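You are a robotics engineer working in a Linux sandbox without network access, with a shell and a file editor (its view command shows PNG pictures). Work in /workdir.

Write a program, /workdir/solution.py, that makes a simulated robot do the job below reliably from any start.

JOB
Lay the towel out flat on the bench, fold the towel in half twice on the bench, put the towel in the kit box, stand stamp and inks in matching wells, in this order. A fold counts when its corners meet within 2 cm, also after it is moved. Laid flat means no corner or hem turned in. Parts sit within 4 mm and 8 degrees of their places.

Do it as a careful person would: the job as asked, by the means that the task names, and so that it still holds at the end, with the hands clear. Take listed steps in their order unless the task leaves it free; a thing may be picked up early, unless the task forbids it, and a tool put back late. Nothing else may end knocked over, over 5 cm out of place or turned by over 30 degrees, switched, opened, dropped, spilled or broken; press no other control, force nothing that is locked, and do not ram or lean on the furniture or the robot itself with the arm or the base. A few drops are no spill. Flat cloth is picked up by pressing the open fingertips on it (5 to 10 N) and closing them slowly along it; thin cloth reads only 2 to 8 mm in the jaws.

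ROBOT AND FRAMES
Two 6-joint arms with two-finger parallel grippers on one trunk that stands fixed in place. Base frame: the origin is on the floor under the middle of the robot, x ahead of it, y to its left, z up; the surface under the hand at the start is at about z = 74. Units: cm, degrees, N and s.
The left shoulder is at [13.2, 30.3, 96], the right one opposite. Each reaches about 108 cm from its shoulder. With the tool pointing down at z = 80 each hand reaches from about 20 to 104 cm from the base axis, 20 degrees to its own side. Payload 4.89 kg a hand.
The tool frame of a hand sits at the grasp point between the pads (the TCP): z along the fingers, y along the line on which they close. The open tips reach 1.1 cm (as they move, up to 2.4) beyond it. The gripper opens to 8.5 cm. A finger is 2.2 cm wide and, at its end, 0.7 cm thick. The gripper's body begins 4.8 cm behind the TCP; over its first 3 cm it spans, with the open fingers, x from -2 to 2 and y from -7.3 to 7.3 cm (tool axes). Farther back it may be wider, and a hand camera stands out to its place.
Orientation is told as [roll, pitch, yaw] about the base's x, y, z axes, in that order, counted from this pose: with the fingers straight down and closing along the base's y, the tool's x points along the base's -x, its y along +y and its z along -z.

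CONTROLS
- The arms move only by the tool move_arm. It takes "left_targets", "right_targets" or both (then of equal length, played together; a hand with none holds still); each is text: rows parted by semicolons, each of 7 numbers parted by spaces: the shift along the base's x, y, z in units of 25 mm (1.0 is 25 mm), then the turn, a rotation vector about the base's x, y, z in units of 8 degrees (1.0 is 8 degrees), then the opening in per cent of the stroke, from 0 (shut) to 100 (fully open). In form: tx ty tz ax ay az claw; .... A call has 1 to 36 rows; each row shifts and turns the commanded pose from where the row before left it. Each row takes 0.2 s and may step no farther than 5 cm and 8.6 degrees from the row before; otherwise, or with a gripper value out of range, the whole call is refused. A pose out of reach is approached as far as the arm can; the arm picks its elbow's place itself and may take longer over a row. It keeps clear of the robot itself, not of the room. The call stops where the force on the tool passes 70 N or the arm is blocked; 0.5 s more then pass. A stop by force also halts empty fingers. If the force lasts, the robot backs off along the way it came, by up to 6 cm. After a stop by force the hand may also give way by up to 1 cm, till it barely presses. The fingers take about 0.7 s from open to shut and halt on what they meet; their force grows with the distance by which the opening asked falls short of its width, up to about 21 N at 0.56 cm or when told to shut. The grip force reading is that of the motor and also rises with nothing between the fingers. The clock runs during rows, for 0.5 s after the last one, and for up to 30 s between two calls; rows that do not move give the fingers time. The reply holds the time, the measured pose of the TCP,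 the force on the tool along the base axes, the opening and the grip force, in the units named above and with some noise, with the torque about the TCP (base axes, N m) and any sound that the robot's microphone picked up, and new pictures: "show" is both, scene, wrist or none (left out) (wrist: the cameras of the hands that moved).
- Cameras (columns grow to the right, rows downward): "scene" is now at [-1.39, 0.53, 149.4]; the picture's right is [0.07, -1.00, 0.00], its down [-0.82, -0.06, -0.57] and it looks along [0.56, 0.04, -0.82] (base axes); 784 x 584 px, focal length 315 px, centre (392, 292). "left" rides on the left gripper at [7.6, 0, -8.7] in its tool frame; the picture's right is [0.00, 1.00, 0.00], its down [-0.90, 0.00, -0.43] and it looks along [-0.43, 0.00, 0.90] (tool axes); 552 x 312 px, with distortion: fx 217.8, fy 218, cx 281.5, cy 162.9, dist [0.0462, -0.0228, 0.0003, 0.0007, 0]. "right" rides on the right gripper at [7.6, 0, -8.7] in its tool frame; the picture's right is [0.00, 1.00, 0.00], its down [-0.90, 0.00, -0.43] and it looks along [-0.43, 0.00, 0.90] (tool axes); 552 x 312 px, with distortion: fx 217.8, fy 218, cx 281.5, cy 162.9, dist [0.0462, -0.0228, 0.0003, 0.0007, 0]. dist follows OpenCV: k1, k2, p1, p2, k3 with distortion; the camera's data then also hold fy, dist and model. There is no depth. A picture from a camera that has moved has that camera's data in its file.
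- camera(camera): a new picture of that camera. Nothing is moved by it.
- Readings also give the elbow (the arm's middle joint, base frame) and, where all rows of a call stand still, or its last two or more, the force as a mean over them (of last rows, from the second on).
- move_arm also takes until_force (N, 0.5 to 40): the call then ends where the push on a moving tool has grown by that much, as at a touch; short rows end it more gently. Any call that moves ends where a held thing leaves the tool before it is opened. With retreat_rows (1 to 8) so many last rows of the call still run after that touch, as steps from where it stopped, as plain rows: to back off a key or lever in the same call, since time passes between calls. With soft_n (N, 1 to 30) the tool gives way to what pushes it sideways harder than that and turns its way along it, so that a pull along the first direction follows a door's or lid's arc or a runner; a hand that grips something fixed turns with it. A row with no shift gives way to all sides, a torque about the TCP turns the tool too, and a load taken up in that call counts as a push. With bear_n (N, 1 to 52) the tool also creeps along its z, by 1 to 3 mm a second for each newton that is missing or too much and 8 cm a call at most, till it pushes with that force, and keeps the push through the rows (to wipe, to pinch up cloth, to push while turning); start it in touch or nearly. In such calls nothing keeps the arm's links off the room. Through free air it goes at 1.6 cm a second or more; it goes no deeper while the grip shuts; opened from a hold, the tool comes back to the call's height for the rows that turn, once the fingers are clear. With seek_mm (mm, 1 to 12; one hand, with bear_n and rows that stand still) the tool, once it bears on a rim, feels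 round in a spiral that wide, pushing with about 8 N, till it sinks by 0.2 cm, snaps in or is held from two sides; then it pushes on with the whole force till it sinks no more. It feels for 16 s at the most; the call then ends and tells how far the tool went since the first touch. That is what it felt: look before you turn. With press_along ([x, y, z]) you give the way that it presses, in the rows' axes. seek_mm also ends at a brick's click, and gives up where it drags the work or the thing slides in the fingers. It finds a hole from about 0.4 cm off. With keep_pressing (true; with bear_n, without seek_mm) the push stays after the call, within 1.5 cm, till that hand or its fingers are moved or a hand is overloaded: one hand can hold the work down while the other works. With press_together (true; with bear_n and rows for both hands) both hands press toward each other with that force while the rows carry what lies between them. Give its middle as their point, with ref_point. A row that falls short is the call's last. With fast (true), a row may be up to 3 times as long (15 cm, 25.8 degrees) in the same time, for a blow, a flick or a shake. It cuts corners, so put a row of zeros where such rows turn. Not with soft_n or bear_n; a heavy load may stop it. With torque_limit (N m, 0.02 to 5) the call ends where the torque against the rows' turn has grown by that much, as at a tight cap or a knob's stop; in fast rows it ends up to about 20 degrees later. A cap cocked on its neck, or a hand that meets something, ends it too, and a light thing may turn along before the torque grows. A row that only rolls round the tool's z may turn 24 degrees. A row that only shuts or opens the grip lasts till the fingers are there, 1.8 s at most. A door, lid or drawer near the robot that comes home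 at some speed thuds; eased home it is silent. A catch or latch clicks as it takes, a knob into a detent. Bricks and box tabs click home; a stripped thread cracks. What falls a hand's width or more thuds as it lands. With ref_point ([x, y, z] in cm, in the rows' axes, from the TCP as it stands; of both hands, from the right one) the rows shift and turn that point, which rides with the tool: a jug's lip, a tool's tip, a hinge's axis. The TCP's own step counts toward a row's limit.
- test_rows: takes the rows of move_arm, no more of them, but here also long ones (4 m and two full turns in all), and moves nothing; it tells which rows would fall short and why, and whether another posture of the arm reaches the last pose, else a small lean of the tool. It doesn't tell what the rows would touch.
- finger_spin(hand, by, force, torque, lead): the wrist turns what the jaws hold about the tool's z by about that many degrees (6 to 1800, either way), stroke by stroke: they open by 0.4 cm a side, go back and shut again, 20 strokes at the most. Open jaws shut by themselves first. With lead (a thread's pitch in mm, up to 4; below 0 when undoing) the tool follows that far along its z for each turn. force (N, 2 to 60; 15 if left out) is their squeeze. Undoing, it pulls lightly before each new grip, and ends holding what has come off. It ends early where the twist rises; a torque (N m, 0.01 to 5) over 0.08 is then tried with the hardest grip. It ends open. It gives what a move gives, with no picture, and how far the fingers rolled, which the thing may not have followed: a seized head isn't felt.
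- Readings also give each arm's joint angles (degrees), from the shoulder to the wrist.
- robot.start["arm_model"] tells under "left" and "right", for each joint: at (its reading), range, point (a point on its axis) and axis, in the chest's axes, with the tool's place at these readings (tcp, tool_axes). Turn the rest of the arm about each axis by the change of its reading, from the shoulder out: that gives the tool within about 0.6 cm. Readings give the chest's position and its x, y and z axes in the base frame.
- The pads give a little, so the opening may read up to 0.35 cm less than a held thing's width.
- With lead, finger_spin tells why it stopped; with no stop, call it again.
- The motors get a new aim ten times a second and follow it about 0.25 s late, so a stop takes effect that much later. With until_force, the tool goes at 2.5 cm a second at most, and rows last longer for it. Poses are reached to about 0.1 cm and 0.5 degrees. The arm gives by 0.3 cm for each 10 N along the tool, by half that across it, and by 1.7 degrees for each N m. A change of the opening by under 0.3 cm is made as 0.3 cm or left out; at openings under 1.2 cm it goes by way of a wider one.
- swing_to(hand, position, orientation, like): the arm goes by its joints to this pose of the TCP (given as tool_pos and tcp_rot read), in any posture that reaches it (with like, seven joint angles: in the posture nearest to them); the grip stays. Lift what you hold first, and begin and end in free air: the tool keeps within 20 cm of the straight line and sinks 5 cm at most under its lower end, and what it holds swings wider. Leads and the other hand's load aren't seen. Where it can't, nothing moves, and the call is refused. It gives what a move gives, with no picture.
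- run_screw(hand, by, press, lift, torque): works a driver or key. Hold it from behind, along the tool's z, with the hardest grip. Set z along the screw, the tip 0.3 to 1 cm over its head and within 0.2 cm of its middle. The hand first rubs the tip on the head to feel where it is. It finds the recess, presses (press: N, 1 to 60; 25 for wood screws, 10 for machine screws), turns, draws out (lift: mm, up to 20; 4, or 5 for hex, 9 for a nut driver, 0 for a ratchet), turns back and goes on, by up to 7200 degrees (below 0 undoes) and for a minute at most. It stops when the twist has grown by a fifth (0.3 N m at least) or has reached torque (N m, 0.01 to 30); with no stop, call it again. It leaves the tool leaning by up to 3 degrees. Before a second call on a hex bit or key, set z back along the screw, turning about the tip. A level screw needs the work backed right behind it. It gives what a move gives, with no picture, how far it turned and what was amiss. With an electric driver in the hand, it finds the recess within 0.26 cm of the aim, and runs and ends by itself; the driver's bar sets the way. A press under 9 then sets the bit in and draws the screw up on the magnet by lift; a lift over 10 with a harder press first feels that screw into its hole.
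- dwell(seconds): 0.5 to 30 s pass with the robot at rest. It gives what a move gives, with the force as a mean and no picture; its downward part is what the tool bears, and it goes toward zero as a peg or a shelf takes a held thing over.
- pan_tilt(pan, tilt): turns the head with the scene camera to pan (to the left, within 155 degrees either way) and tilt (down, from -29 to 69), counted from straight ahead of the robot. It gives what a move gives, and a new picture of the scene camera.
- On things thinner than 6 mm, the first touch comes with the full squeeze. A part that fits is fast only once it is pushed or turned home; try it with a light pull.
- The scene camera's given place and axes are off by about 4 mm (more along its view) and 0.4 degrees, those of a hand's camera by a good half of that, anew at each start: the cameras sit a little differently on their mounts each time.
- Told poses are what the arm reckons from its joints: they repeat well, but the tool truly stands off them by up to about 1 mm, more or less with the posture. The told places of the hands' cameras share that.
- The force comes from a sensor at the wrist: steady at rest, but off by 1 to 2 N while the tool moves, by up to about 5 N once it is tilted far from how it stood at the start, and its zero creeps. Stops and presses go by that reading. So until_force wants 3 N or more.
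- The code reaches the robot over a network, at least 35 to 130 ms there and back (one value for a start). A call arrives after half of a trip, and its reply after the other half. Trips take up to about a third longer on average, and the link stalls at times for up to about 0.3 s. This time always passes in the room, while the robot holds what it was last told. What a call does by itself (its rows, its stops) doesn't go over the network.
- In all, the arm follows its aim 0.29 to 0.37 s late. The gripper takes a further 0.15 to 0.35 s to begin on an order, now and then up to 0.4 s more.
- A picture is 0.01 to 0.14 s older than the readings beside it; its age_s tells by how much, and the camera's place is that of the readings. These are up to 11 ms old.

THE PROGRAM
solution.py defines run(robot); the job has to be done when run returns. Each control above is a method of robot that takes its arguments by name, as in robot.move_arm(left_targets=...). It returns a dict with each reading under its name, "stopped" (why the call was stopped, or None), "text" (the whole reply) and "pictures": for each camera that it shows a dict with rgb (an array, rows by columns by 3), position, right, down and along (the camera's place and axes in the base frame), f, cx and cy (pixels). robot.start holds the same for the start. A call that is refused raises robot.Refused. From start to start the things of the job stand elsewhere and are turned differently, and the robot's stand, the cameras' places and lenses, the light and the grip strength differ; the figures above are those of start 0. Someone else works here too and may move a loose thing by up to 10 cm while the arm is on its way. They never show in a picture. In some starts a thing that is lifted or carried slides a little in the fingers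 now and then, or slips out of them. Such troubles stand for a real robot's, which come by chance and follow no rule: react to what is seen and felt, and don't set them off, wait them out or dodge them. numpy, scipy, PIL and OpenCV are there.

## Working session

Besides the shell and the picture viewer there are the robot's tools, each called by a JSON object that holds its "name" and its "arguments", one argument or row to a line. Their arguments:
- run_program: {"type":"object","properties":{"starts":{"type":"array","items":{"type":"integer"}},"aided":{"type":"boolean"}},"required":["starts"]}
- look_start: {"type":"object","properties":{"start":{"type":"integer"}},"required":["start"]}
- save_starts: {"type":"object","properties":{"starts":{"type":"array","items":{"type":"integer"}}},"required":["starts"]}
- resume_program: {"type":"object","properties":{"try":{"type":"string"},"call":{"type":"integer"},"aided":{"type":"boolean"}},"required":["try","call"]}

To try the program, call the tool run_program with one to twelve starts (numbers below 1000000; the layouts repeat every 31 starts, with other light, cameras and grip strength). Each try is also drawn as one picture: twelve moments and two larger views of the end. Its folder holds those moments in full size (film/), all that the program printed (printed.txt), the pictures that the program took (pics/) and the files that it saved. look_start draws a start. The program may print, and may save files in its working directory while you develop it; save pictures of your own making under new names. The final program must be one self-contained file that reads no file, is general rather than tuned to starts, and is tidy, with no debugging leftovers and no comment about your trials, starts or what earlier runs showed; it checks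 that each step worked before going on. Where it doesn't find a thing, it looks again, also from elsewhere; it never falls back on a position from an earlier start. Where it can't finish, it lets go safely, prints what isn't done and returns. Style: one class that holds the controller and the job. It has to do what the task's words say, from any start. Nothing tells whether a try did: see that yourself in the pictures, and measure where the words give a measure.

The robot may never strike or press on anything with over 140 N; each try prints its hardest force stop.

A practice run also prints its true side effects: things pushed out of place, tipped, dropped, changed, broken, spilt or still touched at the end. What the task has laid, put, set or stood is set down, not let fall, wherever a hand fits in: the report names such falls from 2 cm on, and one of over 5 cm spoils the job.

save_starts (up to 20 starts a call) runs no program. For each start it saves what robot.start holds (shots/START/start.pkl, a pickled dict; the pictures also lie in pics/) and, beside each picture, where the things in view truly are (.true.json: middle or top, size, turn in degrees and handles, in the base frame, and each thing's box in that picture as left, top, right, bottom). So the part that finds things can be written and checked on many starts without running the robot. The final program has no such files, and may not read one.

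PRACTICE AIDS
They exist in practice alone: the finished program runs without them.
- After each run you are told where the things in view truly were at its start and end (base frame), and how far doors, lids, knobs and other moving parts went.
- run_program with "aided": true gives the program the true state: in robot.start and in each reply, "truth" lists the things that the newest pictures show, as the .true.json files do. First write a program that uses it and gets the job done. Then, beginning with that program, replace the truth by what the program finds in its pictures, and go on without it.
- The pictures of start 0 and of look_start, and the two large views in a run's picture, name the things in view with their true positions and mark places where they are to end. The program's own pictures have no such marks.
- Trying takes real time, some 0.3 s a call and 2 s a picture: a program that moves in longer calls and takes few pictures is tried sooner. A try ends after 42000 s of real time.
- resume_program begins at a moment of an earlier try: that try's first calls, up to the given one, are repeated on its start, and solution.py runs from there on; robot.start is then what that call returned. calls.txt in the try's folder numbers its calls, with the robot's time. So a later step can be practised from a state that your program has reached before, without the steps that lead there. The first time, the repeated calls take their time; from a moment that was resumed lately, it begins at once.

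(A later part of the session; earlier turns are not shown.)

View /workdir/tmp/a.png

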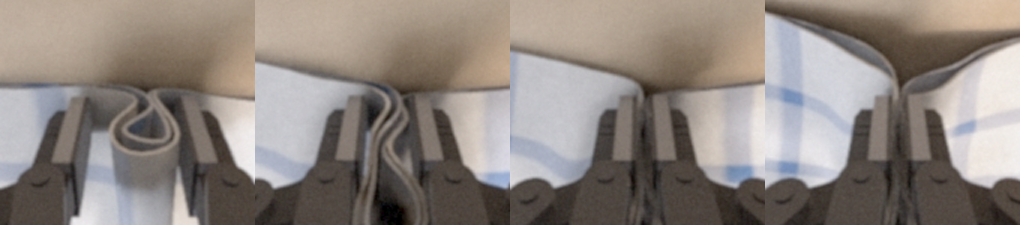

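```bash
cd /workdir && python3 - <<'E' && dev/q.sh "to(3,3); j.leg=0; j.pinch_ruck(P,way); K(); pic(); j.fly(p); j.release_ridge(); c=j.crease_of(j.checked(j.find_towel(36), PAD_LONG, 9), p.berth.heading, 4); j.box_towel(c)" "MORE=0; around('stroke',None,lambda j,*a:(K_(j,'pin'),j.phase=='f2' and j.picture('right')))"
import sys; sys.path.insert(0,'dev')
from ed import *
method('60_fold.py','pinch_ruck','''
    def pinch_ruck(self, poses, way):
        """Gather both layers of a halved towel into a tall loop, and shut the jaws on its foot.

        Jaws that shut on the very crest would wedge the inner layer back.  The loop is begun at
        the folded side, where the two layers can only rise together.
        """
        for hand in sorted(HANDS, key=lambda hand: poses[hand][:2] @ self.leftward(way)):
            self.gather({hand: poses[hand]}, WIDE_OPENING, 3.5)
        self.rise_off(poses, 3.2)
        self.gather(poses, WIDE_OPENING, 2.0)
        self.stroke(dict.fromkeys(poses, 0 * way), 0.0, 4, (2, 5, 3))

    def rise_off(self, poses, height):
        """Raise half-open jaws off the cloth; the robot may stop once as that leaves them."""
        paths = {hand: [self.shifted(pose, z=BENCH_Z + height)] for hand, pose in poses.items()}
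        if not any(self.move(paths, step=1.0) for _ in range(3)):
            raise RuntimeError("the hands did not come clear of the towel")
''')
method('60_fold.py','pinch_ridge','''
    def pinch_ridge(self, poses, _):
        self.gather(poses, RIDGE_OPENING, 0.0)

    def gather(self, poses, opening, rest):
        """Press the open fingertips on the cloth and push it up between them."""
        self.go({hand: [self.shifted(pose, z=BENCH_Z + 2.5)] for hand, pose in poses.items()}, opening=opening)
        self.settle(poses)
        self.stroke(dict.fromkeys(poses, np.zeros(2)), rest, RIDGE_FORCE, (4, 9, 3))
''')
sub('00_head.py','2: 2.6,','2: 5.5,')
sub('60_fold.py','''        patch = (PATCH * [run + 2, crease.span + 2 * GRIP_INSET] - [run / 2 - 1, 0]) @ [way, along]
''','''        bite = crease.depth - crease.drop
        patch = (PATCH * [run + bite, crease.span + 2 * GRIP_INSET] + [(bite - run) / 2, 0]) @ [way, along]
''')
sub('60_fold.py','[pose - [*5.5 * self.fingers_of(pose)','[pose - [*7.0 * self.fingers_of(pose)')
E
```

```text
20:20:21
```

{"name": "resume_program", "arguments": {
  "try": "105_start25",
  "call": 133,
  "aided": true
}}

```text
start 25: the program ran to its end; ended at 395 s after 31 calls; force stops 0; side effects: none; picture: runs/124_start25/film.png
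truly, at the start (base frame, cm): towel middle [76.7, 16.5, 76.3], its own corners [[73.8, 28.4, 74.1], [82.9, 17.0, 74.1], [65.1, 9.1, 74.1], [75.8, 28.2, 74.4]], 16% lying open; bench top [82.3, -39.5, 74.0], turned -90.0 degrees; kit box top [58.8, -31.2, 74.5], turned -90.0 degrees; dot stamp middle [60.2, -56.6, 77.6], turned 173.0 degrees; red ink pot middle [66.8, -57.3, 76.9], turned -97.0 degrees; yellow ink pot middle [53.7, -55.8, 76.9], turned -97.0 degrees; green ink pot middle [48.0, -56.3, 76.9], turned -50.0 degrees; blue ink pot middle [73.3, -58.1, 76.9], turned -97.0 degrees; kit box middle [58.8, -34.5, 75.8], turned -90.0 degrees; ink tray middle [60.2, -56.6, 74.5], turned -97.0 degrees
truly, at the end (base frame, cm): towel middle [60.3, -14.1, 75.3], its own corners [[49.8, -18.0, 74.4], [49.3, -16.4, 74.5], [49.9, -18.2, 74.1], [49.6, -17.8, 74.4]], 15% lying open; bench top [82.3, -39.5, 74.0], turned -90.0 degrees; kit box top [58.8, -31.2, 74.5], turned -90.0 degrees; dot stamp middle [60.2, -56.6, 77.6], turned 173.0 degrees; red ink pot middle [66.8, -57.3, 76.9], turned -97.0 degrees; yellow ink pot middle [53.7, -55.8, 76.9], turned -97.0 degrees; green ink pot middle [48.0, -56.3, 76.9], turned -50.0 degrees; blue ink pot middle [73.3, -58.1, 76.9], turned -97.0 degrees; kit box middle [58.8, -34.5, 75.8], turned -90.0 degrees; ink tray middle [60.2, -56.6, 74.5], turned -97.0 degrees
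f2.pin 5 len -0.1  0.0 -0.0  0.2 out  0.7  0.5 -0.5 -0.3 at 23.1 14.5 z  0.4  0.0  0.0  0.0 | 46.5/46.5 | top 1.9 w 3.33 4.65
f2.pin 9 len -0.1  0.1 -0.1  0.1 out  0.9  0.6 -0.6 -0.4 at 21.0 17.4 z  0.3  0.0  0.0  0.0 | 42.3/42.3 | top 3.0 w 3.57 3.29
f2.pin 17 len -0.1  0.2 -0.2 -0.0 out  0.6  0.4 -0.4 -0.1 at 17.9 17.7 z  0.3  0.0  0.0  0.0 | 35.9/35.9 | top 4.6 w 1.85 1.78
f2.pin 18 len -0.1  0.2 -0.2 -0.0 out  0.6  0.4 -0.4 -0.1 at 17.9 17.7 z  0.3  0.0  0.0  0.0 | 35.9/35.9 | top 4.6 w 1.85 1.78
f2.pin 20 len -0.2  0.2 -0.2 -0.0 out  0.6  0.3 -0.3 -0.1 at 17.6 17.5 z  0.4  0.0  0.0  0.0 | 35.3/35.3 | top 4.7 w 0.56 0.73
f2.pin 21 len -0.2  0.2 -0.2 -0.0 out  0.6  0.3 -0.3 -0.1 at 17.6 17.5 z  0.4  0.0  0.0  0.0 | 35.3/35.3 | top 4.7 w 0.56 0.73
f2.hang 24 len -0.4  0.7 -0.7 -0.4 out  0.8 -0.5  0.5  0.6 at 18.2 16.1 | 2.8/2.8 | top 25.0 w 0.56 0.66
f2.see 31 len -0.4  0.2 -0.2 -0.1 out  1.0 -0.8  0.8  0.6 at 12.6 26.8 z  0.0  0.4  0.3  0.3 | 1.9/1.9 | top 7.3 w 8.47 8.5
f2 31 sides 16.4 18.3 14.5 14.4 miss  1.7  0.4  1.6  0.1 stray 1.1 area 241 cut 0
EXC RuntimeError: the towel's corners don't meet
```

```bash
cd /workdir; ls runs/124*/pics/*.png; cat dev/pad.py
```

```text
runs/124_start25/pics/168_scene.png
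runs/124_start25/pics/174_right.png
runs/124_start25/pics/178_right.png
runs/124_start25/pics/187_right.png
runs/124_start25/pics/188_right.png
runs/124_start25/pics/190_right.png
runs/124_start25/pics/191_right.png
runs/124_start25/pics/199_left.png
runs/124_start25/pics/202_right.png
import sys; sys.path.insert(0,'dev')
from off import *
T=[]
for a in sys.argv[2:]:
    run,n=a.split(':'); j,p=replay(run,int(n)); t=j.truth['towel']; g=j.grid_around(t['centre'],17,float(__import__("os").environ.get("CELL",.09)),74.4+.5*(j.depth_in_box(np.array(t['centre']))>0))
    im=np.clip(j.sample(p,g.points)[0],0,255).astype(np.uint8)[::-1,::-1,::-1].copy()
    px=lambda p:tuple(int(round(v)) for v in (len(im)-1-(np.asarray(p)[:2]-g.origin)/g.cell)[::-1])
    for c in t['own_corners']: cv2.circle(im,px(c),2,(255,0,255))
    cv2.putText(im,a,(3,12),0,.45,(0,0,0)); T.append(im)
sheet(T,int(sys.argv[1]))
```

```bash
cd /workdir && python3 - <<'E'
import cv2,numpy as np,glob
d='runs/124_start25/'
a=np.hstack([cv2.resize(np.uint8(255*(cv2.imread(d+f'pics/{n}_right.png')[125:275,196:366]/255.)**.65),None,fx=1.5,fy=1.5) for n in(178,187,191)])
b=cv2.imread(d+'pics/202_right.png'); b=cv2.resize(b,(int(552*225/312),225))
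cv2.imwrite('tmp/a.png',np.hstack([a,b]))
E
grep -v ">> K" runs/124*/log.txt | sed -n 22,32p | cut -c1-220
```

```text
21 t365 r223 pinch_ruck right 
22 t365 r224  right 
23 t367 r236 fly  l[63.8,11.9,79.8,-13.3,6.8,-1.4] F[1.6,-0.6,-1.0] w0.56 r[76.6,8.8,79.8,167.0,-7.3,1.7] F[-2.3,0.6,-1.1] w0.73 
24 t375 r279 fly/carry  l[36.4,7.6,94.7,-90.0,0.1,-6.9] F[0.4,-3.1,-0.9] w0.56 r[36.4,-5.7,94.7,90.0,0.0,6.9] F[0.2,3.4,-0.6] w0.66 
25 t381 r314 fly/draw_down/carry  l[62.2,7.7,75.3,-88.4,-30.1,-7.3] F[2.2,-4.5,1.2] w0.56 r[62.2,-5.6,75.4,88.0,-29.8,7.1] F[-0.7,4.0,-0.8] w0.66 
26 t383 r324 release_ridge/set_jaws  l[62.2,7.6,75.3,-88.4,-30.0,-7.3] F[1.4,0.3,0.6] w1.85 r[62.2,-5.6,75.4,88.1,-29.8,7.1] F[0.1,0.2,-0.1] w1.75 
27 t386 r334 release_ridge  l[62.2,19.8,87.0,-88.0,-15.3,-3.8] F[0.8,0.0,-0.1] w1.85 r[62.2,-17.7,86.9,87.9,-15.3,4.0] F[0.2,0.3,-0.4] w1.75 
28 t389 r342 find_towel/look_at/travel  l[55.6,-1.3,98.5,-90.0,0.3,0.4] F[0.3,0.1,-0.5] w8.47 
29 t389 r343 find_towel/look_at left 
30 t395 r350 find_towel/look_at/travel  r[60.8,-29.4,98.6,-89.8,-0.2,0.4] F[-0.3,0.1,0.1] w8.5 
31 t395 r351 find_towel/look_at right 
```

View /workdir/tmp/a.png

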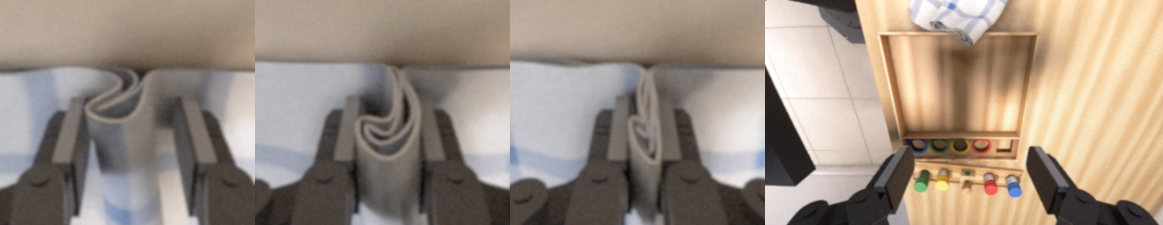

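```bash
cd /workdir && CELL=.07 python3 dev/pad.py 2 124_start25:29 && ls runs/124_start25/film
```

```text
00_311s.png
01_313s.png
02_313s.png
03_331s.png
04_331s.png
05_349s.png
06_349s.png
07_375s.png
08_375s.png
09_395s.png
10_395s.png
11_395s.png
```

View /workdir/tmp/a.png

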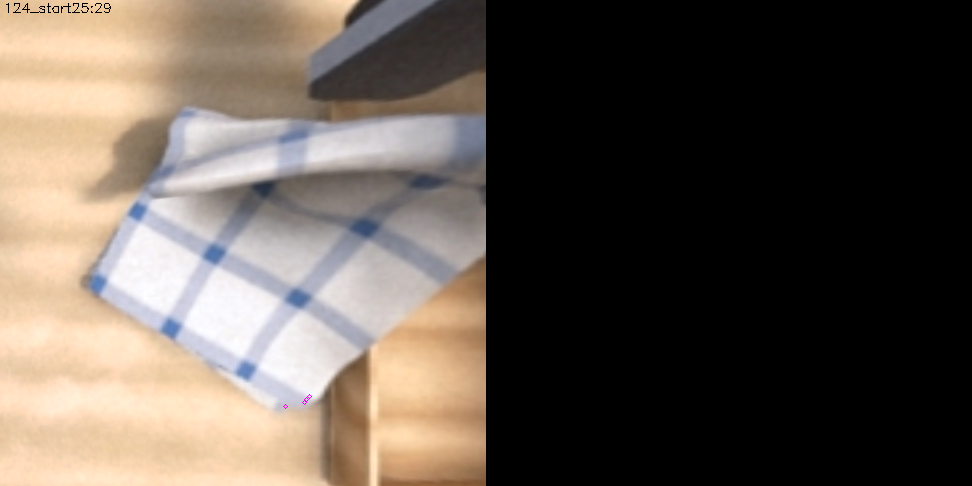

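```bash
cd /workdir && ls runs/105_start25/pics | grep png | head -20; cat dev/top.py; grep -n "pinch_ridge\|stroke\|release_ridge" runs/080_start25/log.txt | sed -n 1,40p | grep "^[0-9]*:\(9\|10\)[0-9] " | cut -c1-220
```

```text
140_left.png
141_scene.png
143_left.png
145_left.png
157_left.png
158_right.png
159_scene.png
180_left.png
202_left.png
204_right.png
205_scene.png
219_right.png
221_right.png
# usage: top.py cell half cx cy z file...   rectified views of saved pictures
import sys,json,cv2,numpy as np
def rect(f,c,half,cell,z):
    d=json.load(open(f[:-4]+'.json')); im=cv2.imread(f); n=int(2*half/cell); u=(np.arange(n)-n/2)*cell
    P=np.dstack([c[0]-u[:,None]+0*u,c[1]-u+0*u[:,None],np.full((n,n),z)])-d['position']
    q=P@np.array([d['right'],d['down'],d['along']]).T; x,y=q[...,0]/q[...,2],q[...,1]/q[...,2]; k=d.get('dist',[0]*5); r=x*x+y*y; s=1+k[0]*r+k[1]*r*r
    return cv2.remap(im,np.float32(d['f']*x*s+d['cx']),np.float32(d.get('fy',d['f'])*y*s+d['cy']),cv2.INTER_CUBIC)
if __name__=='__main__':
    cell,half,x,y,z=map(float,sys.argv[1:6]); cv2.imwrite('tmp/a.png',np.hstack([rect(f,(x,y),half,cell,z) for f in sys.argv[6:]]))
117:93 t218 r713 fold_lengthwise/pick_up/pinch_ridge  l[64.2,32.1,76.5,-89.6,-0.1,-0.1] F[-0.9,0.0,-0.9] w4.65 r[64.4,-11.6,76.5,-89.8,0.1,0.0] F[0.0,-0.1,0.4] w4.65 
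118:94 t221 r718 pick_up/pinch_ridge/settle  l[64.3,32.1,73.9,-89.6,-0.1,-0.1] F[-0.1,-0.2,0.9] w4.65 stopped in row 9 (left hand): the force on the tool changed by as much as was asked; the c
119:95 t223 r726 pick_up/pinch_ridge/settle  r[64.5,-11.6,73.9,-89.8,0.0,0.0] F[-0.3,-0.1,1.7] w4.65 stopped in row 9 (right hand): the force on the tool changed by as much as was asked; the 
120:96 t234 r796 pick_up/pinch_ridge/stroke  l[64.4,32.2,74.1,-89.6,0.3,0.1] F[-1.8,-0.5,11.6] w0.24 r[64.4,-11.6,74.2,-89.7,-0.1,0.1] F[-1.5,1.5,9.1] w0.28 
131:103 t252 r911 fold_lengthwise/release_ridge/set_jaws  l[68.7,33.4,75.0,-104.6,19.2,-5.2] F[-0.6,0.5,-1.2] w1.85 r[57.3,-9.6,75.1,-105.0,18.9,-5.4] F[0.3,0.0,0.8] w1.75 
132:104 t255 r918 fold_lengthwise/release_ridge  l[68.7,45.5,87.0,-104.7,9.7,-2.8] F[-0.4,0.0,-1.0] w1.85 r[57.3,-21.5,87.0,-104.9,9.7,-2.4] F[0.0,0.0,0.1] w1.75 
```

```bash
cd /workdir && python3 - <<'E'
import sys; sys.path.insert(0,'dev')
from top import *
d='runs/105_start25/pics/'
cv2.imwrite('tmp/a.png',np.hstack([rect(d+'157_left.png',(76,28),12,.06,74.3),rect(d+'158_right.png',(66,-8),12,.06,74.3),rect(d+'180_left.png',(52,0),15,.075,74.4)]))
E
```

```text
(no output)
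```

View /workdir/tmp/a.png

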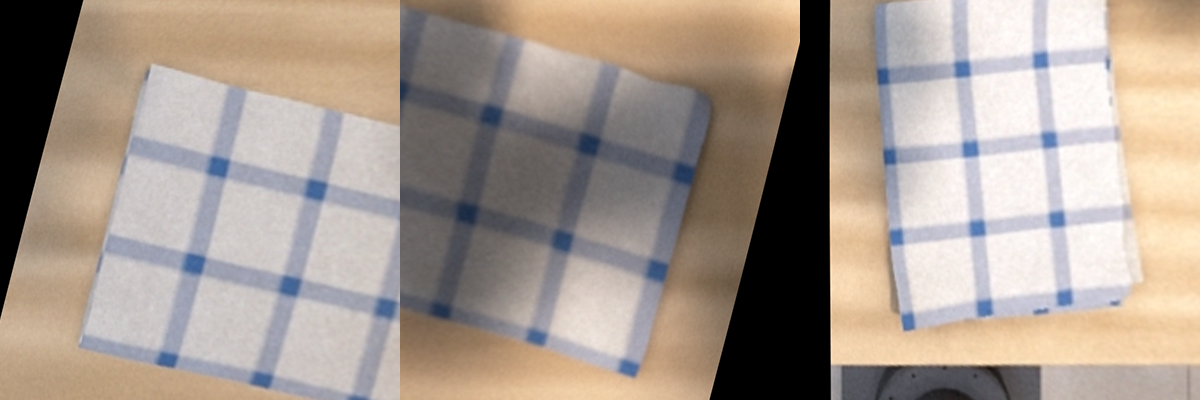

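```bash
cd /workdir && python3 - <<'E' && dev/q.sh "to(3,3); j.leg=1; j.pinch_ruck(P,way); K(); j.picture(a); j.leg=0; j.fly(p); j.release_ridge(); c=j.crease_of(j.checked(j.find_towel(36), PAD_LONG, 9), p.berth.heading, 4); j.box_towel(c)" "MORE=0; around('gather',None,lambda j,*a:(K_(j,'pin'),j.phase=='f2' and j.picture('right')))"
import sys; sys.path.insert(0,'dev')
from ed import *
method('60_fold.py','pinch_ruck','''
    def pinch_ruck(self, poses, way):
        """Gather both layers of a halved towel into a tall loop, and shut the jaws on its foot.

        Jaws that shut on the very crest would wedge the inner layer back.  One hand holds the
        crest up at the folded side, where the layers are joined, while the other one gathers.
        """
        holder, gatherer = ({hand: poses[hand]}
                            for hand in sorted(HANDS, key=lambda hand: poses[hand][:2] @ self.leftward(way)))
        self.gather(holder, 4.2, 0.0)
        self.to_height(holder, 4.0)
        self.gather(gatherer, WIDE_OPENING, 3.5)
        self.to_height(gatherer, 3.2)
        self.gather(gatherer, 7.0, 2.0)
        self.stroke(dict.fromkeys(gatherer, 0 * way), 0.0, 4, (2, 5, 3))
        self.set_jaws(holder, 3.2)
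        self.to_height(holder, 0.4)
        self.set_jaws(holder, 0.0)
''')
method('60_fold.py','rise_off','''
    def to_height(self, poses, height):
        """Raise or lower hands that touch the cloth; the robot stops whenever that leaves them."""
        paths = {hand: [self.shifted(pose, z=BENCH_Z + height)] for hand, pose in poses.items()}
        if not any(self.move(paths, step=1.0) for _ in range(3)):
            raise RuntimeError("a hand is caught in the towel")
''')
sub('60_fold.py','for hand, pose in poses.items()}, step=2.5)','for hand, pose in poses.items()}, step=2.0, opening=5.0)')
E
```

```text
20:37:47
```

{"name": "resume_program", "arguments": {
  "try": "105_start25",
  "call": 133,
  "aided": true
}}

```text
start 25: the program ran to its end; ended at 433 s after 47 calls; force stops 0; side effects: none; picture: runs/125_start25/film.png
truly, at the start (base frame, cm): towel middle [76.7, 16.5, 76.3], its own corners [[73.8, 28.4, 74.1], [82.9, 17.0, 74.1], [65.1, 9.1, 74.1], [75.8, 28.2, 74.4]], 16% lying open; bench top [82.3, -39.5, 74.0], turned -90.0 degrees; kit box top [58.8, -31.2, 74.5], turned -90.0 degrees; dot stamp middle [60.2, -56.6, 77.6], turned 173.0 degrees; red ink pot middle [66.8, -57.3, 76.9], turned -97.0 degrees; yellow ink pot middle [53.7, -55.8, 76.9], turned -97.0 degrees; green ink pot middle [48.0, -56.3, 76.9], turned -50.0 degrees; blue ink pot middle [73.3, -58.1, 76.9], turned -97.0 degrees; kit box middle [58.8, -34.5, 75.8], turned -90.0 degrees; ink tray middle [60.2, -56.6, 74.5], turned -97.0 degrees
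truly, at the end (base frame, cm): towel middle [60.0, -32.7, 74.8], its own corners [[48.5, -40.7, 74.8], [48.2, -40.4, 74.8], [48.2, -40.2, 74.6], [49.6, -41.8, 75.2]], 27% lying open; bench top [82.3, -39.5, 74.0], turned -90.0 degrees; kit box top [58.8, -31.2, 74.5], turned -90.0 degrees; dot stamp middle [60.2, -56.6, 77.6], turned 173.0 degrees; red ink pot middle [66.8, -57.3, 76.9], turned -97.0 degrees; yellow ink pot middle [53.7, -55.8, 76.9], turned -97.0 degrees; green ink pot middle [48.0, -56.3, 76.9], turned -50.0 degrees; blue ink pot middle [73.3, -58.1, 76.9], turned -97.0 degrees; kit box middle [58.8, -34.5, 75.8], turned -90.0 degrees; ink tray middle [60.2, -56.6, 74.5], turned -97.0 degrees
f2.pin 5 len -0.1 -0.1  0.1  0.4 out  1.3  1.1 -1.1 -0.9 at 22.8 14.4 z  0.4  0.0  0.0  0.0 | 46.1/46.1 | top 1.8 w 0.32 4.65
f2.pin 10 len -0.5 -0.3  0.3  0.5 out  1.3  0.9 -0.9 -0.7 at 20.4 16.0 z  0.3  0.0  0.0  0.0 | 41.1/41.1 | top 5.0 w 0.32 3.33
f2.pin 16 len -0.8 -0.5  0.5  0.5 out  1.3  1.1 -1.1 -0.8 at 17.8 18.4 z  0.3  0.0  0.0  0.0 | 35.7/35.7 | top 5.3 w 0.32 1.89
f2.pin 21 len -0.5 -0.3  0.3  0.4 out  0.7  0.5 -0.5 -0.2 at 17.4 18.1 z  0.4  0.0  0.0  0.0 | 35.0/35.0 | top 5.3 w 0.35 1.33
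f2.hang 24 len -0.2  0.2 -0.2 -0.6 out  0.9  0.1 -0.1  0.7 at 18.2 17.0 | 3.7/3.7 | top 25.8 w 0.35 0.38
f2.see 29 len -0.5  0.1 -0.1 -0.4 out  0.7  0.1 -0.1  0.4 at 17.5 17.6 z  0.0  0.3  0.4  0.5 | 0.9/0.9 | top 1.3 w 8.5 5.0
f2 29 sides 24.8 17.9 24.6 17.6 miss  0.5  0.1  0.5  0.1 stray 0.4 area 446 cut 0
bx.pin 38 len -0.5  0.2 -0.2 -0.3 out  0.8  0.1 -0.1  0.4 at 20.7 17.4 z  0.0  0.3  0.4  0.5 | 1.0/1.1 | top 2.3 w 0.73 0.35
bx.hang 40 len  0.8  0.2 -0.2 -1.9 out -0.3 -0.1  0.1  0.9 at 21.7 18.4 | 3.6/4.4 | top 28.9 w 0.28 0.35
bx.see 47 len  0.1  0.1 -0.2 -1.3 out -0.3 -0.2  0.2  1.2 at 21.5 17.7 z  0.5  0.7  0.7  1.1 | 2.1/2.2 | top 2.7 w 5.0 8.5
bx 47 sides 24.8 19.5 24.6 17.0 miss  0.2  0.7  1.4  0.1 stray 1.0 area 457 cut 0 depth -0.4
```

```bash
cd /workdir; cat > dev/lq.py <<'E'
# crops of the hand pictures taken at the bench, then the pad views, of the newest run
import sys,glob,os,cv2,json,numpy as np
sys.path.insert(0,'dev'); from top import rect
r=sorted(os.listdir('runs'))[-1]; im=[]
for f in sorted(glob.glob(f'runs/{r}/pics/*.png')):
    if 'scene' in f: continue
    d=json.load(open(f[:-4]+'.json')); p=np.array(d['position']); a=np.array(d['along'])
    if p[2]<93: im.append(cv2.resize(np.uint8(255*(cv2.imread(f)[125:285,216:346]/255.)**.65),(162,200),interpolation=cv2.INTER_CUBIC))
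    else: im.append(cv2.resize(cv2.imread(f)[:,90:460],(237,200),interpolation=cv2.INTER_AREA))
cv2.imwrite('tmp/a.png',np.hstack(im))
E
python3 dev/lq.py
```

```text
(no output)
```

View /workdir/tmp/a.png

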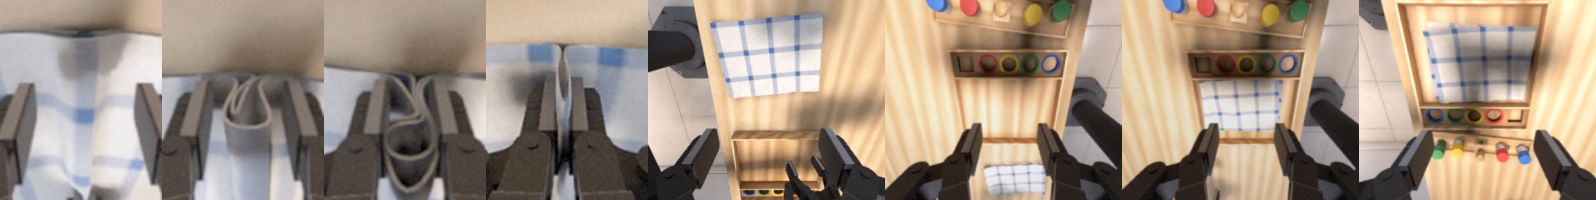

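```bash
cd /workdir && ls runs | tail -2 && grep -v ">> K" runs/125*/log.txt | sed -n 14,48p | cut -c1-200; cat dev/save.py; tail -n 50 runs/125_start25/calls.txt | cut -c1-60 | sed -n '28,34p'
```

```text
124_start25
125_start25
13 t343 r156 pinch_ruck/to_height  r[76.7,8.8,77.2,166.7,-6.8,1.4] F[0.0,0.2,-0.5] w3.57 
14 t345 r165 pinch_ruck/gather  r[76.5,8.8,76.5,166.7,-6.6,1.9] F[0.1,0.2,0.3] w7.03 
15 t347 r181 pinch_ruck/gather/settle  r[76.7,8.8,73.6,166.7,-7.3,1.4] F[0.1,-0.3,1.6] w7.07 stopped in row 10 (right hand): the force on the tool changed by as much as was asked; the
16 t351 r209 pinch_ruck/gather/stroke  r[76.8,8.7,74.3,166.7,-7.0,1.2] F[-0.3,-1.6,10.4] w1.89 
17 t351 r210 pinch_ruck right 
18 t355 r237 pinch_ruck/stroke  r[76.8,8.7,74.4,166.7,-7.1,1.6] F[-0.7,-0.9,4.1] w1.33 
19 t356 r248 pinch_ruck/set_jaws  l[63.7,11.9,77.5,-13.2,6.4,-1.6] F[0.0,0.1,-1.0] w3.18 
20 t358 r263 pinch_ruck/to_height  l[63.8,11.8,74.3,-13.2,6.8,-1.6] F[-1.0,-0.2,-0.5] w3.18 
21 t360 r277 pinch_ruck/set_jaws  l[63.8,11.8,74.4,-13.2,6.9,-1.7] F[-0.4,0.1,0.1] w0.35 
22 t360 r278  left 
23 t362 r299 fly  l[63.7,11.8,80.0,-13.2,6.8,-1.7] F[-1.1,-0.3,-1.7] w0.35 r[76.6,8.8,79.7,167.2,-6.7,1.5] F[-0.1,0.2,-0.9] w1.12 
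24 t370 r367 fly/carry  l[36.5,7.6,94.7,-90.0,0.2,-6.7] F[1.2,-0.1,-1.1] w0.35 r[36.5,-5.7,94.7,89.9,-0.1,7.0] F[0.2,-0.2,0.3] w0.38 
25 t376 r423 fly/draw_down/carry  l[62.2,7.7,75.4,-87.9,-29.6,-7.5] F[2.2,-0.3,0.4] w0.35 r[62.1,-5.7,75.4,88.1,-29.6,7.5] F[-0.8,0.5,2.0] w0.38 
26 t378 r433 release_ridge/set_jaws  l[62.2,7.7,75.4,-87.9,-29.6,-7.5] F[1.7,-0.1,0.2] w1.75 r[62.1,-5.6,75.3,88.1,-29.6,7.5] F[-0.1,-0.2,-0.2] w1.78 
27 t381 r442 release_ridge  l[62.2,19.7,86.9,-88.0,-15.0,-3.7] F[1.2,0.1,-0.7] w5.04 r[62.1,-17.6,87.0,87.8,-15.2,3.6] F[-0.1,-0.1,-0.3] w5.0 
28 t384 r445 find_towel/look_at/travel  l[55.5,-1.2,98.6,-90.0,0.1,0.1] F[0.5,0.3,-0.7] w8.5 
29 t384 r446 find_towel/look_at left 
>> SEEN 29 area 27 true 0.26 [24.8 17.9 24.6 17.6] [0.5 0.1 0.5 0.1] 0.4 Z [0.4 0.3 0.  0.5] [0.4 0.8 0.3 0.5]
>> V f2 29 sides 24.8 17.9 24.6 17.6 miss  0.5  0.1  0.5  0.1 stray 0.4 area 446 cut 0
30 t387 r449 find_box/views_over/travel  r[58.6,-44.0,102.6,90.2,0.2,0.1] F[0.0,-0.2,0.0] w5.0 
31 t387 r449 box_towel/find_box/views_over right 
>> PLAN wall [64.3, 2.6, 5.2]>[70,-31,0] c0.2 sense 1/1 span 13.4 drop 21.4 [-90,-7,-7,0] [90,0,0,0]
32 t387 r453 box_towel/lift_and_lay scene 
33 t391 r455 lift_and_lay/pick_up/travel  l[63.6,21.3,87.0,-84.8,0.0,-3.7] F[0.4,-0.4,-0.9] w4.65 r[64.9,-16.1,87.0,94.9,-0.2,-0.2] F[-0.1,-0.7,0.6] w4.58 
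34 t393 r457 box_towel/lift_and_lay/pick_up  l[63.7,9.2,81.0,-84.8,0.9,-6.9] F[0.1,0.2,-0.7] w4.65 r[64.8,-4.1,80.9,95.4,-0.1,0.2] F[-0.1,-0.7,0.3] w4.58 
35 t395 r458 lift_and_lay/pick_up/pinch_crease  l[65.8,9.5,77.0,-84.9,-4.3,-7.4] F[0.0,0.2,-0.4] w4.3 r[67.1,-3.9,77.0,95.3,-4.3,-0.4] F[-0.1,-0.4,0.3] w4.3 
36 t397 r464 pick_up/pinch_crease/settle  l[65.8,9.5,74.1,-85.0,-3.7,-7.5] F[0.6,-0.2,-0.3] w4.3 stopped in row 10 (left hand): the force on the tool changed by as much as was asked; the 
37 t400 r477 pick_up/pinch_crease/settle  r[67.1,-3.9,74.1,95.3,-4.4,-0.4] F[0.0,-0.6,2.2] w4.3 stopped in row 10 (right hand): the force on the tool changed by as much as was asked; the
38 t404 r514 pick_up/pinch_crease/stroke  l[63.8,9.2,74.2,-85.0,-5.4,-7.9] F[2.5,0.2,10.3] w0.73 r[65.1,-4.0,74.3,95.4,-6.0,-0.4] F[2.7,0.6,10.1] w0.35 
39 t406 r534 box_towel/lift_and_lay/fly  l[63.5,9.3,79.4,-84.9,0.1,-6.8] F[0.8,-0.5,-0.6] w0.32 r[64.7,-4.1,79.5,95.0,-0.2,-0.4] F[-0.3,-0.1,-0.4] w0.35 
40 t414 r580 lift_and_lay/fly/carry  l[41.5,-24.6,101.0,-90.0,0.4,-6.8] F[1.0,-1.1,-1.2] w0.28 r[41.5,-38.2,101.1,90.2,-0.1,-0.1] F[0.4,1.6,-0.2] w0.35 
41 t420 r627 fly/draw_down/carry  l[69.9,-24.6,76.0,-89.9,0.0,-7.2] F[-0.6,-1.1,-0.9] w0.32 r[69.9,-38.2,76.0,89.7,-0.3,0.0] F[-0.8,1.5,0.5] w0.35 
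42 t422 r636 lift_and_lay/release_ridge/set_jaws  l[69.9,-24.6,76.0,-89.9,0.0,-7.2] F[-0.8,0.6,-0.6] w1.78 r[69.9,-38.2,76.0,89.7,-0.2,0.5] F[-0.3,-0.3,-0.1] w1.85 
43 t425 r643 box_towel/lift_and_lay/release_ridge  l[69.9,-12.6,87.1,-89.9,0.1,-3.6] F[-0.1,-0.2,-1.1] w5.0 r[69.9,-50.3,87.0,89.8,-0.2,0.1] F[-0.3,-0.2,-0.1] w5.04 
44 t427 r645 find_box/views_over/travel  r[58.7,-44.0,102.5,89.7,0.3,-0.0] F[0.3,-0.8,-0.3] w5.04 
# usage: save.py run:call ...  -> dev/saved.py
import sys,pickle,glob,zlib,base64,numpy as np
sys.path.insert(0,'dev'); from t5 import recs
out={}
for a in sys.argv[1:]:
    run,n=a.split(':'); n=int(n)
    st=[r for r in recs('runs/'+run) if r[0]==n][0][2]
    fs=sorted(glob.glob(f'runs/{run}/ctx*.pkl')); f=([f for f in fs if int(f[-7:-4])<=n] or fs[:1])[-1]
    c=pickle.load(open(f,'rb')); b=c['bench']; b.grid=None; b.inside=np.float16(np.round(b.inside*8)/8); b.clear=np.float16(np.round(b.clear*8)/8)
    out[a]=(st,c)
open('dev/saved.py','w').write('SAVED=%r\n'%base64.b64encode(zlib.compress(pickle.dumps(out),9)))
158 376.2 s move_arm
159 377.6 s move_arm
160 380.9 s move_arm
161 383.6 s move_arm
162 383.6 s camera
163 386.8 s move_arm
164 386.8 s camera
```

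```bash
cd /workdir && cat src/30_survey.py; cat tmp/fk.sh; cat tmp/o1.py
```

```text
    # ------------------------------------------------------------------ the bench

    def survey(self):
        self.bench = self.map_room()
        self.towel_near = self.bench.towel
        self.find_kit(self.bench.kit)
        self.box_home = self.box.centre
        self.mark_obstacles()
        self.site = self.choose_site()

    def map_room(self):
        """Map the bench with all cameras, from more places until it shows the towel and the kit."""
        pictures = {camera: [self.picture(camera)] for camera in (*HANDS, "scene")}
        for ahead, spread, pan in ((60.0, 0.0, 25.0), (66.0, 12.0, -25.0), (52.0, -8.0, 50.0)):
            places = {hand: (ahead, self.robot.start[hand + "_tool_pos"][1] + 6) for hand in HANDS}
            places["left"] += np.array([0, spread])
            self.travel({hand: self.at(places[hand], BENCH_Z + 42, -70 * SIDE[hand])
                         for hand in HANDS}, opening=STROKE)
            reply = self.call("pan_tilt", pan=pan, tilt=48.0)
            pictures["scene"].append(self.prepared("scene", reply["pictures"]["scene"]))
            for hand in HANDS:
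                pictures[hand].append(self.picture(hand))
                self.calibrate(hand, pictures[hand])
            bench = self.map_bench(sum(pictures.values(), []))
            if bench.towel is not None and bench.kit is not None:
                return bench
        raise RuntimeError("the towel or the kit is nowhere to be seen")

    def map_bench(self, pictures):
        """Join pictures into a top view: the bench top, the towel, the kit and other things."""
        grid = self.grid(ROOM, 0.5, BENCH_Z)
        seen, cold, vivid, inked = (np.zeros(grid.points.shape[:2]) for _ in range(4))
        for picture in pictures:
            rgb, valid = self.sample(picture, grid.points)
            rgb = cv2.GaussianBlur(rgb, (0, 0), 0.7)
            warmth = self.warmth(rgb)
            seen += valid
            cold += valid & (warmth < WOOD_WARMTH - 0.18)
            vivid += valid & (warmth > WOOD_WARMTH + 0.35)
            inked += valid & (np.maximum(self.ink_strength(rgb, "red"),
                                         self.ink_strength(rgb, "green")) > 0)
        wooden = self.largest(self.tidied((seen > 0) & (cold <= 0.25 * seen), 7))
        edges = self.edges_of(grid, wooden)
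        inside = self.within(grid, edges)
        heap = self.largest(self.tidied((inside > 1.5) & (cold > 0.6 * seen), 2))
        kit = (inked > 0) & (inside > 1.5)
        return SimpleNamespace(
            grid=grid, edges=edges, inside=inside, back=edges[0][0], depth=edges[0][1],
            clutter=self.tidied((vivid > 0.5 * seen) & (inside > 1.5), 2),
            towel=grid.points[heap][:, :2].mean(axis=0) if heap.sum() > 250 else None,
            kit=np.median(grid.points[kit][:, :2], axis=0) if kit.sum() > 40 else None)

    def edges_of(self, grid, wooden):
        """Outward way and distance of each edge of the wooden top, the far one first."""
        if not wooden.any():
            raise RuntimeError("the bench is nowhere to be seen")
        points = grid.points[..., :2]
        rim = points[wooden & ~ndimage.binary_erosion(wooden)]
        rim = rim[(rim[:, 0] < ROOM[1] - 2) & (rim[:, 1] > ROOM[2] + 2)]

        def crowding(angle):
            counts = [np.bincount((rim @ self.toward(angle + turn) + 300).astype(int))
                      for turn in (0, 90)]
            return sum((count ** 2).sum() for count in counts)

        angle, edges = max(np.arange(-45, 45, 0.5), key=crowding), []
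        for turn in (0, 90, 180, 270):
            way = self.toward(angle + turn)
            counts, bins = np.histogram(points[wooden] @ way, np.arange(-200.25, 200, 0.5))
            counts = ndimage.uniform_filter1d(counts.astype(float), 3)
            edge = bins[1:][counts > 0.3 * np.percentile(counts[counts > 1], 75)].max()
            edges.append((way, edge + 1.2 * min(way[0], 0)))
        return edges

    @staticmethod
    def within(grid, edges):
        """How far each cell of the map is from the nearest edge of the bench, or from the robot."""
        return np.min([grid.points[..., 0] - ROOM[0] - 5,
                       *(edge - grid.points[..., :2] @ way for way, edge in edges)], axis=0)

    def round_things(self, picture, grid, ink, radius, hollow):
        """Middles of an ink's rings (hollow) or caps that a picture shows on a level plane."""
        rgb, valid = self.sample(picture, grid.points)
        strength = cv2.GaussianBlur(self.ink_strength(rgb, ink), (0, 0), 0.08 / grid.cell)
        mask = ((strength > 0) & valid).astype(np.float32)
        reach = int((radius + 0.7) / grid.cell)
        distance = grid.cell * np.hypot(*np.mgrid[-reach:reach + 1, -reach:reach + 1])
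        filled = (distance < radius - 0.1) & (distance > (radius - 0.55) * hollow - 0.01)
        around = (distance > radius + 0.25) & (distance < radius + 0.7)
        core = distance < 1.3
        kernel = filled / filled.sum() - 0.6 * around / around.sum() - hollow * core / core.sum()
        match = cv2.filter2D(mask, -1, kernel.astype(np.float32), borderType=cv2.BORDER_CONSTANT)
        match = cv2.GaussianBlur(match, (0, 0), 0.1 / grid.cell)
        best = np.unravel_index(match.argmax(), match.shape)
        return grid.points[best][:2] if match[best] > (0.45 if hollow else 0.62) else None

    def box_in(self, picture, near):
        """The kit box, placed by its rings or the pots in them; None unless three show."""
        low, high = (self.grid_around(near, 28, 0.1, z) for z in (WELL_Z, TRAY_Z + POT_HEIGHT - 0.4))
        rings = {rank: self.round_things(picture, high, ink, CAP_RADIUS, False) if ink in self.done
                 else self.round_things(picture, low, ink, RING_RADIUS, True)
                 for rank, ink in enumerate(INKS)}
        rings = {rank: ring for rank, ring in rings.items() if ring is not None}
        if len(rings) < 3:
            return None
        slope, first = np.polyfit(list(rings), list(rings.values()), 1)
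        if (abs(np.linalg.norm(slope) - WELL_PITCH) > 0.3
                or any(self.gap(first + rank * slope, ring) > 0.4 for rank, ring in rings.items())):
            return None
        along = -self.unit(slope)
        across = self.leftward(along)
        middle = first + 1.5 * slope
        wells = {ink: middle + (1.5 - rank) * WELL_PITCH * along for rank, ink in enumerate(INKS)}
        wells["stamp"] = wells["red"] + STAMP_PITCH * along
        centre = wells["yellow"] + 0.2 * along + 10.9 * across
        return SimpleNamespace(along=along, across=across, wells=wells, centre=centre,
                               bay=centre + 3.3 * across)

    def views_over(self, near):
        """Pictures of the bench round a point, by the right hand from one place after another."""
        for aside, distance, yaw in (((0, 0), 40, 90), ((0, -10), 50, 90), ((-6, 4), 46, 45),
                                     ((6, 10), 54, 90)):
            self.travel({"right": self.viewpoint("right", near + aside, distance, [yaw])})
            yield self.picture("right")

    def find_kit(self, near):
        """Place the box and the pots; the stamp is first looked for amid the pots."""
        for picture in self.views_over(near):
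            self.box = self.box or self.box_in(picture, near)
            grid = self.grid_around(near, 32, 0.1, TRAY_Z + POT_HEIGHT)
            for ink in INKS:
                cap = self.round_things(picture, grid, ink, CAP_RADIUS, False)
                if cap is not None:
                    self.parts.setdefault(ink, cap)
            if self.box and len(self.parts) == len(INKS):
                self.parts["stamp"] = np.median(list(self.parts.values()), axis=0)
                return
        raise RuntimeError("the kit box or a pot was not found")

    def find_box(self):
        near = self.box.wells["yellow"]
        for picture in self.views_over(near):
            box = self.box_in(picture, near)
            if box:
                self.box = box
                return
        raise RuntimeError("the kit box was not found")

    def depth_in_box(self, points):
        axes = np.column_stack([self.box.along, self.box.across])
        return BOX_HALF - np.abs((points[..., :2] - self.box.centre) @ axes).max(axis=-1)

    def depth_in_bay(self, points):
        axes = np.column_stack([self.box.along, self.box.across])
        return (BAY_HALVES - np.abs((points[..., :2] - self.box.bay) @ axes)).min(axis=-1)

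    def mark_obstacles(self):
        """Add to the map how far each cell is from the box, the tray and other things."""
        points = self.bench.grid.points[..., :2]
        taken = self.bench.clutter | (self.depth_in_box(points) > 0)
        pots = np.array(list(self.parts.values()))
        axes = np.linalg.svd(pots - pots.mean(axis=0))[2].T
        taken |= ((points @ axes > (pots @ axes).min(axis=0) - [2.8, 3.5])
                  & (points @ axes < (pots @ axes).max(axis=0) + [2.8, 3.5])).all(axis=2)
        self.bench.clear = self.bench.grid.cell * (ndimage.distance_transform_edt(~taken)
                                                   - ndimage.distance_transform_edt(taken))

    def clearance(self, points):
        return self.read(self.bench.grid, self.bench.clear, points)

    def on_bench(self, points):
        return self.read(self.bench.grid, self.bench.inside, points)

    def elbow_room(self, points):
        """How far a point on the bench is from other things, or from slipping off its edge."""
        return np.minimum(self.clearance(points), self.on_bench(points) + 1.2)

    def footing(self, points):
        """The least room round these points, if they are all on the bench or all in the bay."""
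        return max(self.elbow_room(points).min(), self.depth_in_bay(points).min())

    def choose_site(self):
        """The free part of the bench where both hands get at the spread towel best."""
        centres = self.bench.grid.points[::2, ::2, :2].reshape(-1, 2)
        centres = centres[np.minimum(self.clearance(centres), self.on_bench(centres)) > 16]
        if not len(centres):
            raise RuntimeError("there is no room to spread the towel")
        best = None
        for angle in range(-45, 46, 5):
            ahead, left = self.toward(angle), self.toward(angle + 90)
            outline = centres[:, None] + PATCH * [TOWEL_LONG, TOWEL_SHORT] @ [left, ahead]
            margins = [self.clearance(outline).min(axis=1) - 1.5,
                       self.on_bench(outline).min(axis=1) - 3.5,
                       self.bench.depth - (outline @ self.bench.back).max(axis=1) - 7.0]
            for hand in HANDS:
                side = centres + SIDE[hand] * (TOWEL_LONG / 2 - 1) * left
                near, far = (side + way * (TOWEL_SHORT / 2 - 1) * ahead for way in (-1, 1))
                x, y = (near - self.arms[hand].base[:2]).T
                margins += [self.clearance(near) - 4.0, 31 + 29 * SIDE[hand] * np.arctan2(y, x)]
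                margins += [0.6 * (103.0 - np.linalg.norm(corner - self.arms[hand].base[:2], axis=1))
                            for corner in (near, far)]
            score = -np.exp(-0.6 * np.array(margins)).sum(axis=0) - 1e-4 * abs(angle)
            if best is None or score.max() > best.score:
                best = SimpleNamespace(score=score.max(), centre=centres[score.argmax()],
                                       ahead=ahead, left=left, angle=float(angle))
        return best

    def on_site(self, ahead, left):
        return self.site.centre + ahead * self.site.ahead + left * self.site.left

cd /workdir; dev/build.sh dev/harness.py dev/gaps.py dev/x.py && (OMP_NUM_THREADS=1 timeout 560 python3 tmp/fake.py $1 > tmp/f1.txt 2>&1 & OMP_NUM_THREADS=1 timeout 560 python3 tmp/fake.py $2 > tmp/f2.txt 2>&1; wait; cat tmp/f1.txt tmp/f2.txt | cut -c1-220)
import sys,zlib,base64,pickle; sys.path.insert(0,'.'); sys.path.insert(0,'dev')
from core import *; from saved import SAVED
st,ctx=pickle.loads(zlib.decompress(base64.b64decode(SAVED)))['105_start25:23']
j=KitJob(SimpleNamespace(start=st)); vars(j).update(ctx); j.bench.grid=j.grid(ROOM,0.5,BENCH_Z); j.bench.inside=np.float32(j.bench.inside); j.bench.clear=np.float32(j.bench.clear)
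c=j.crease_at(np.array([70.2,10.3]),256.8,48.4,17.6,2); way=j.toward(256.8); bite=1.9; tilt=35
for sign in(1,-1):
  for drag in (0,8,16):
    w=sign*way; m=c.middle+(23.65-bite)*w; e=j.changed(c,middle=m,heading=j.heading(w)); run=47.3-2*bite
    prof=[(0,1.5,0),(7-drag/3,9,0),(run/2-drag,20,0),(run/2-drag+3,19,-5),(run-drag-9,11,-20),(run-drag-2,3,-tilt),(run-drag,1.1,-tilt)]
    lines=[np.array([*m-x*w,74+z,e.heading,t]) for x,z,t in prof]; print(sign,drag,m.round(),j.clearance(m))
    for first in j.holds_on(e):
        H=[first]
        for l in lines:
            H.append(j.cheapest({h:list(j.leanings(h,g,l)) for h,g in H[-1].items()},1.0))
            if not H[-1]: break
        print('  ',first['left'].offset>0,[first[h].turn for h in HANDS],[[(int(x[h].lean),int(x[h].tilt)) for h in HANDS] for x in H[::7] if x],len(H),bool(H[-1]))
```

```bash
cd /workdir && cp -r src src_bak_125 && python3 - <<'E' && python3 dev/save.py 080_start25:110 080_start11:119 080_start5:112 080_start13:276 105_start25:23 125_start25:29 && cat > dev/b.py <<'E2' && dev/build.sh dev/harness.py dev/gaps.py dev/saved.py dev/b.py
import sys; sys.path.insert(0,'dev')
from ed import *
s=open('src/60_fold.py').read()
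s=s.replace('crease.span + 2 * GRIP_INSET','crease.width').replace('crease.span / 2 + GRIP_INSET','crease.width / 2')
open('src/60_fold.py','w').write(s)
method('60_fold.py','crease_at','''
    def crease_at(self, centre, heading, length, width, layers):
        """The line to lift a towel by: its middle line, or its closed side once it has four layers.

        Of the depth that the towel will have behind that line, a drop hangs from the fingertips.
        """
        ahead, depth = (length / 2 - CREASE_BITES[4], length) if layers == 4 else (0.0, length / 2)
        return SimpleNamespace(middle=centre + ahead * self.toward(heading), heading=heading,
                               layers=layers, sense=int(layers == 4), width=width, depth=depth,
                               span=width - 2 * GRIP_INSETS[layers], drop=depth - CREASE_BITES[layers])
''')
method('60_fold.py','crease_after','''
    def crease_after(self, plan):
        """The next line to lift the towel by, once it is halved as planned."""
        crease, turn = plan.crease, 90 if plan.crease.layers == 1 else -90 * plan.sense
        return self.crease_at(self.middle_on(crease, plan.berth), plan.berth.heading + turn,
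                              crease.width, crease.depth, 2 * crease.layers)
''')
sub('60_fold.py','again = self.crease_after(crease, SimpleNamespace(end=ends, heading=heading)).middle','again = self.middle_on(crease, SimpleNamespace(end=ends, heading=heading))')
sub('60_fold.py','self.crease_after(crease, berth), min','self.crease_after(plan), min')
sub('60_fold.py','self.crease_of(shape, plan.berth.heading + 90, 2)','self.crease_of(shape, self.crease_after(plan).heading, 2)')
sub('60_fold.py','''        return self.crease_of(self.checked(self.find_towel(36), PAD_LONG, PAD_TOLERANCE), plan.berth.heading, 4)''','''        shape = self.checked(self.find_towel(36), PAD_LONG, PAD_TOLERANCE)
        return self.crease_of(shape, self.crease_after(plan).heading, 4)''')
sub('60_fold.py','for way in (-self.box.along, self.box.along)]','for way in (-self.box.across, self.box.across)]')
sub('60_fold.py','self.release_ridge()\n','self.release_ridge(5.0 if crease.layers == 2 else 1.8)\n')
sub('60_fold.py','def release_ridge(self):','def release_ridge(self, opening):')
sub('60_fold.py','step=2.0, opening=5.0)','step=2.0, opening=opening)')
sub('00_head.py','GRIP_INSET = 2.2                # of a pinch from the end of a crease','GRIP_INSETS = {1: 2.2, 2: 2.2, 4: 3.2}      # of a pinch from the end of a crease, by the layers')
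sub('00_head.py','BAY_REACH = 11.0 ','BAY_REACH = 7.0  ')
E
_log=log
def log(*a):
    _log(*a)
    if str(a[0])[:4] in('>> K','>> V','>> P'): print(' '.join(map(str,a))[3:])
around('stroke',None,lambda j,*a:[j.picture(h) for h in HANDS])
@resumed
def run(j):
    j.limit=5000; j.order=[2,1,0,3]; s=j.silhouette([j.picture('left')],np.array([55.,1]),55,.15)
    j.box_towel(j.crease_of(s,-90,4))
E2
```

```text
(no output)
```

```bash
cd /workdir && python3 - <<'E'
import sys; sys.path.insert(0,'dev'); from t5 import recs
r=[r for r in recs('runs/125_start25') if r[0]==29][0]; print(r[3]['towel']['own_corners'], r[3]['towel']['centre'])
E
```

```text
[[44.8, -7.9, 74.5], [44.5, -8.1, 74.4], [45.1, -8.7, 74.1], [45.0, -8.4, 74.6]] [55.3, 0.8, 74.3]
```

```bash
cd /workdir && sed -i 's/crease_of(s,-90,4)/crease_of(s,90,4)/' dev/b.py && dev/build.sh dev/harness.py dev/gaps.py dev/saved.py dev/b.py
```

```text
(no output)
```

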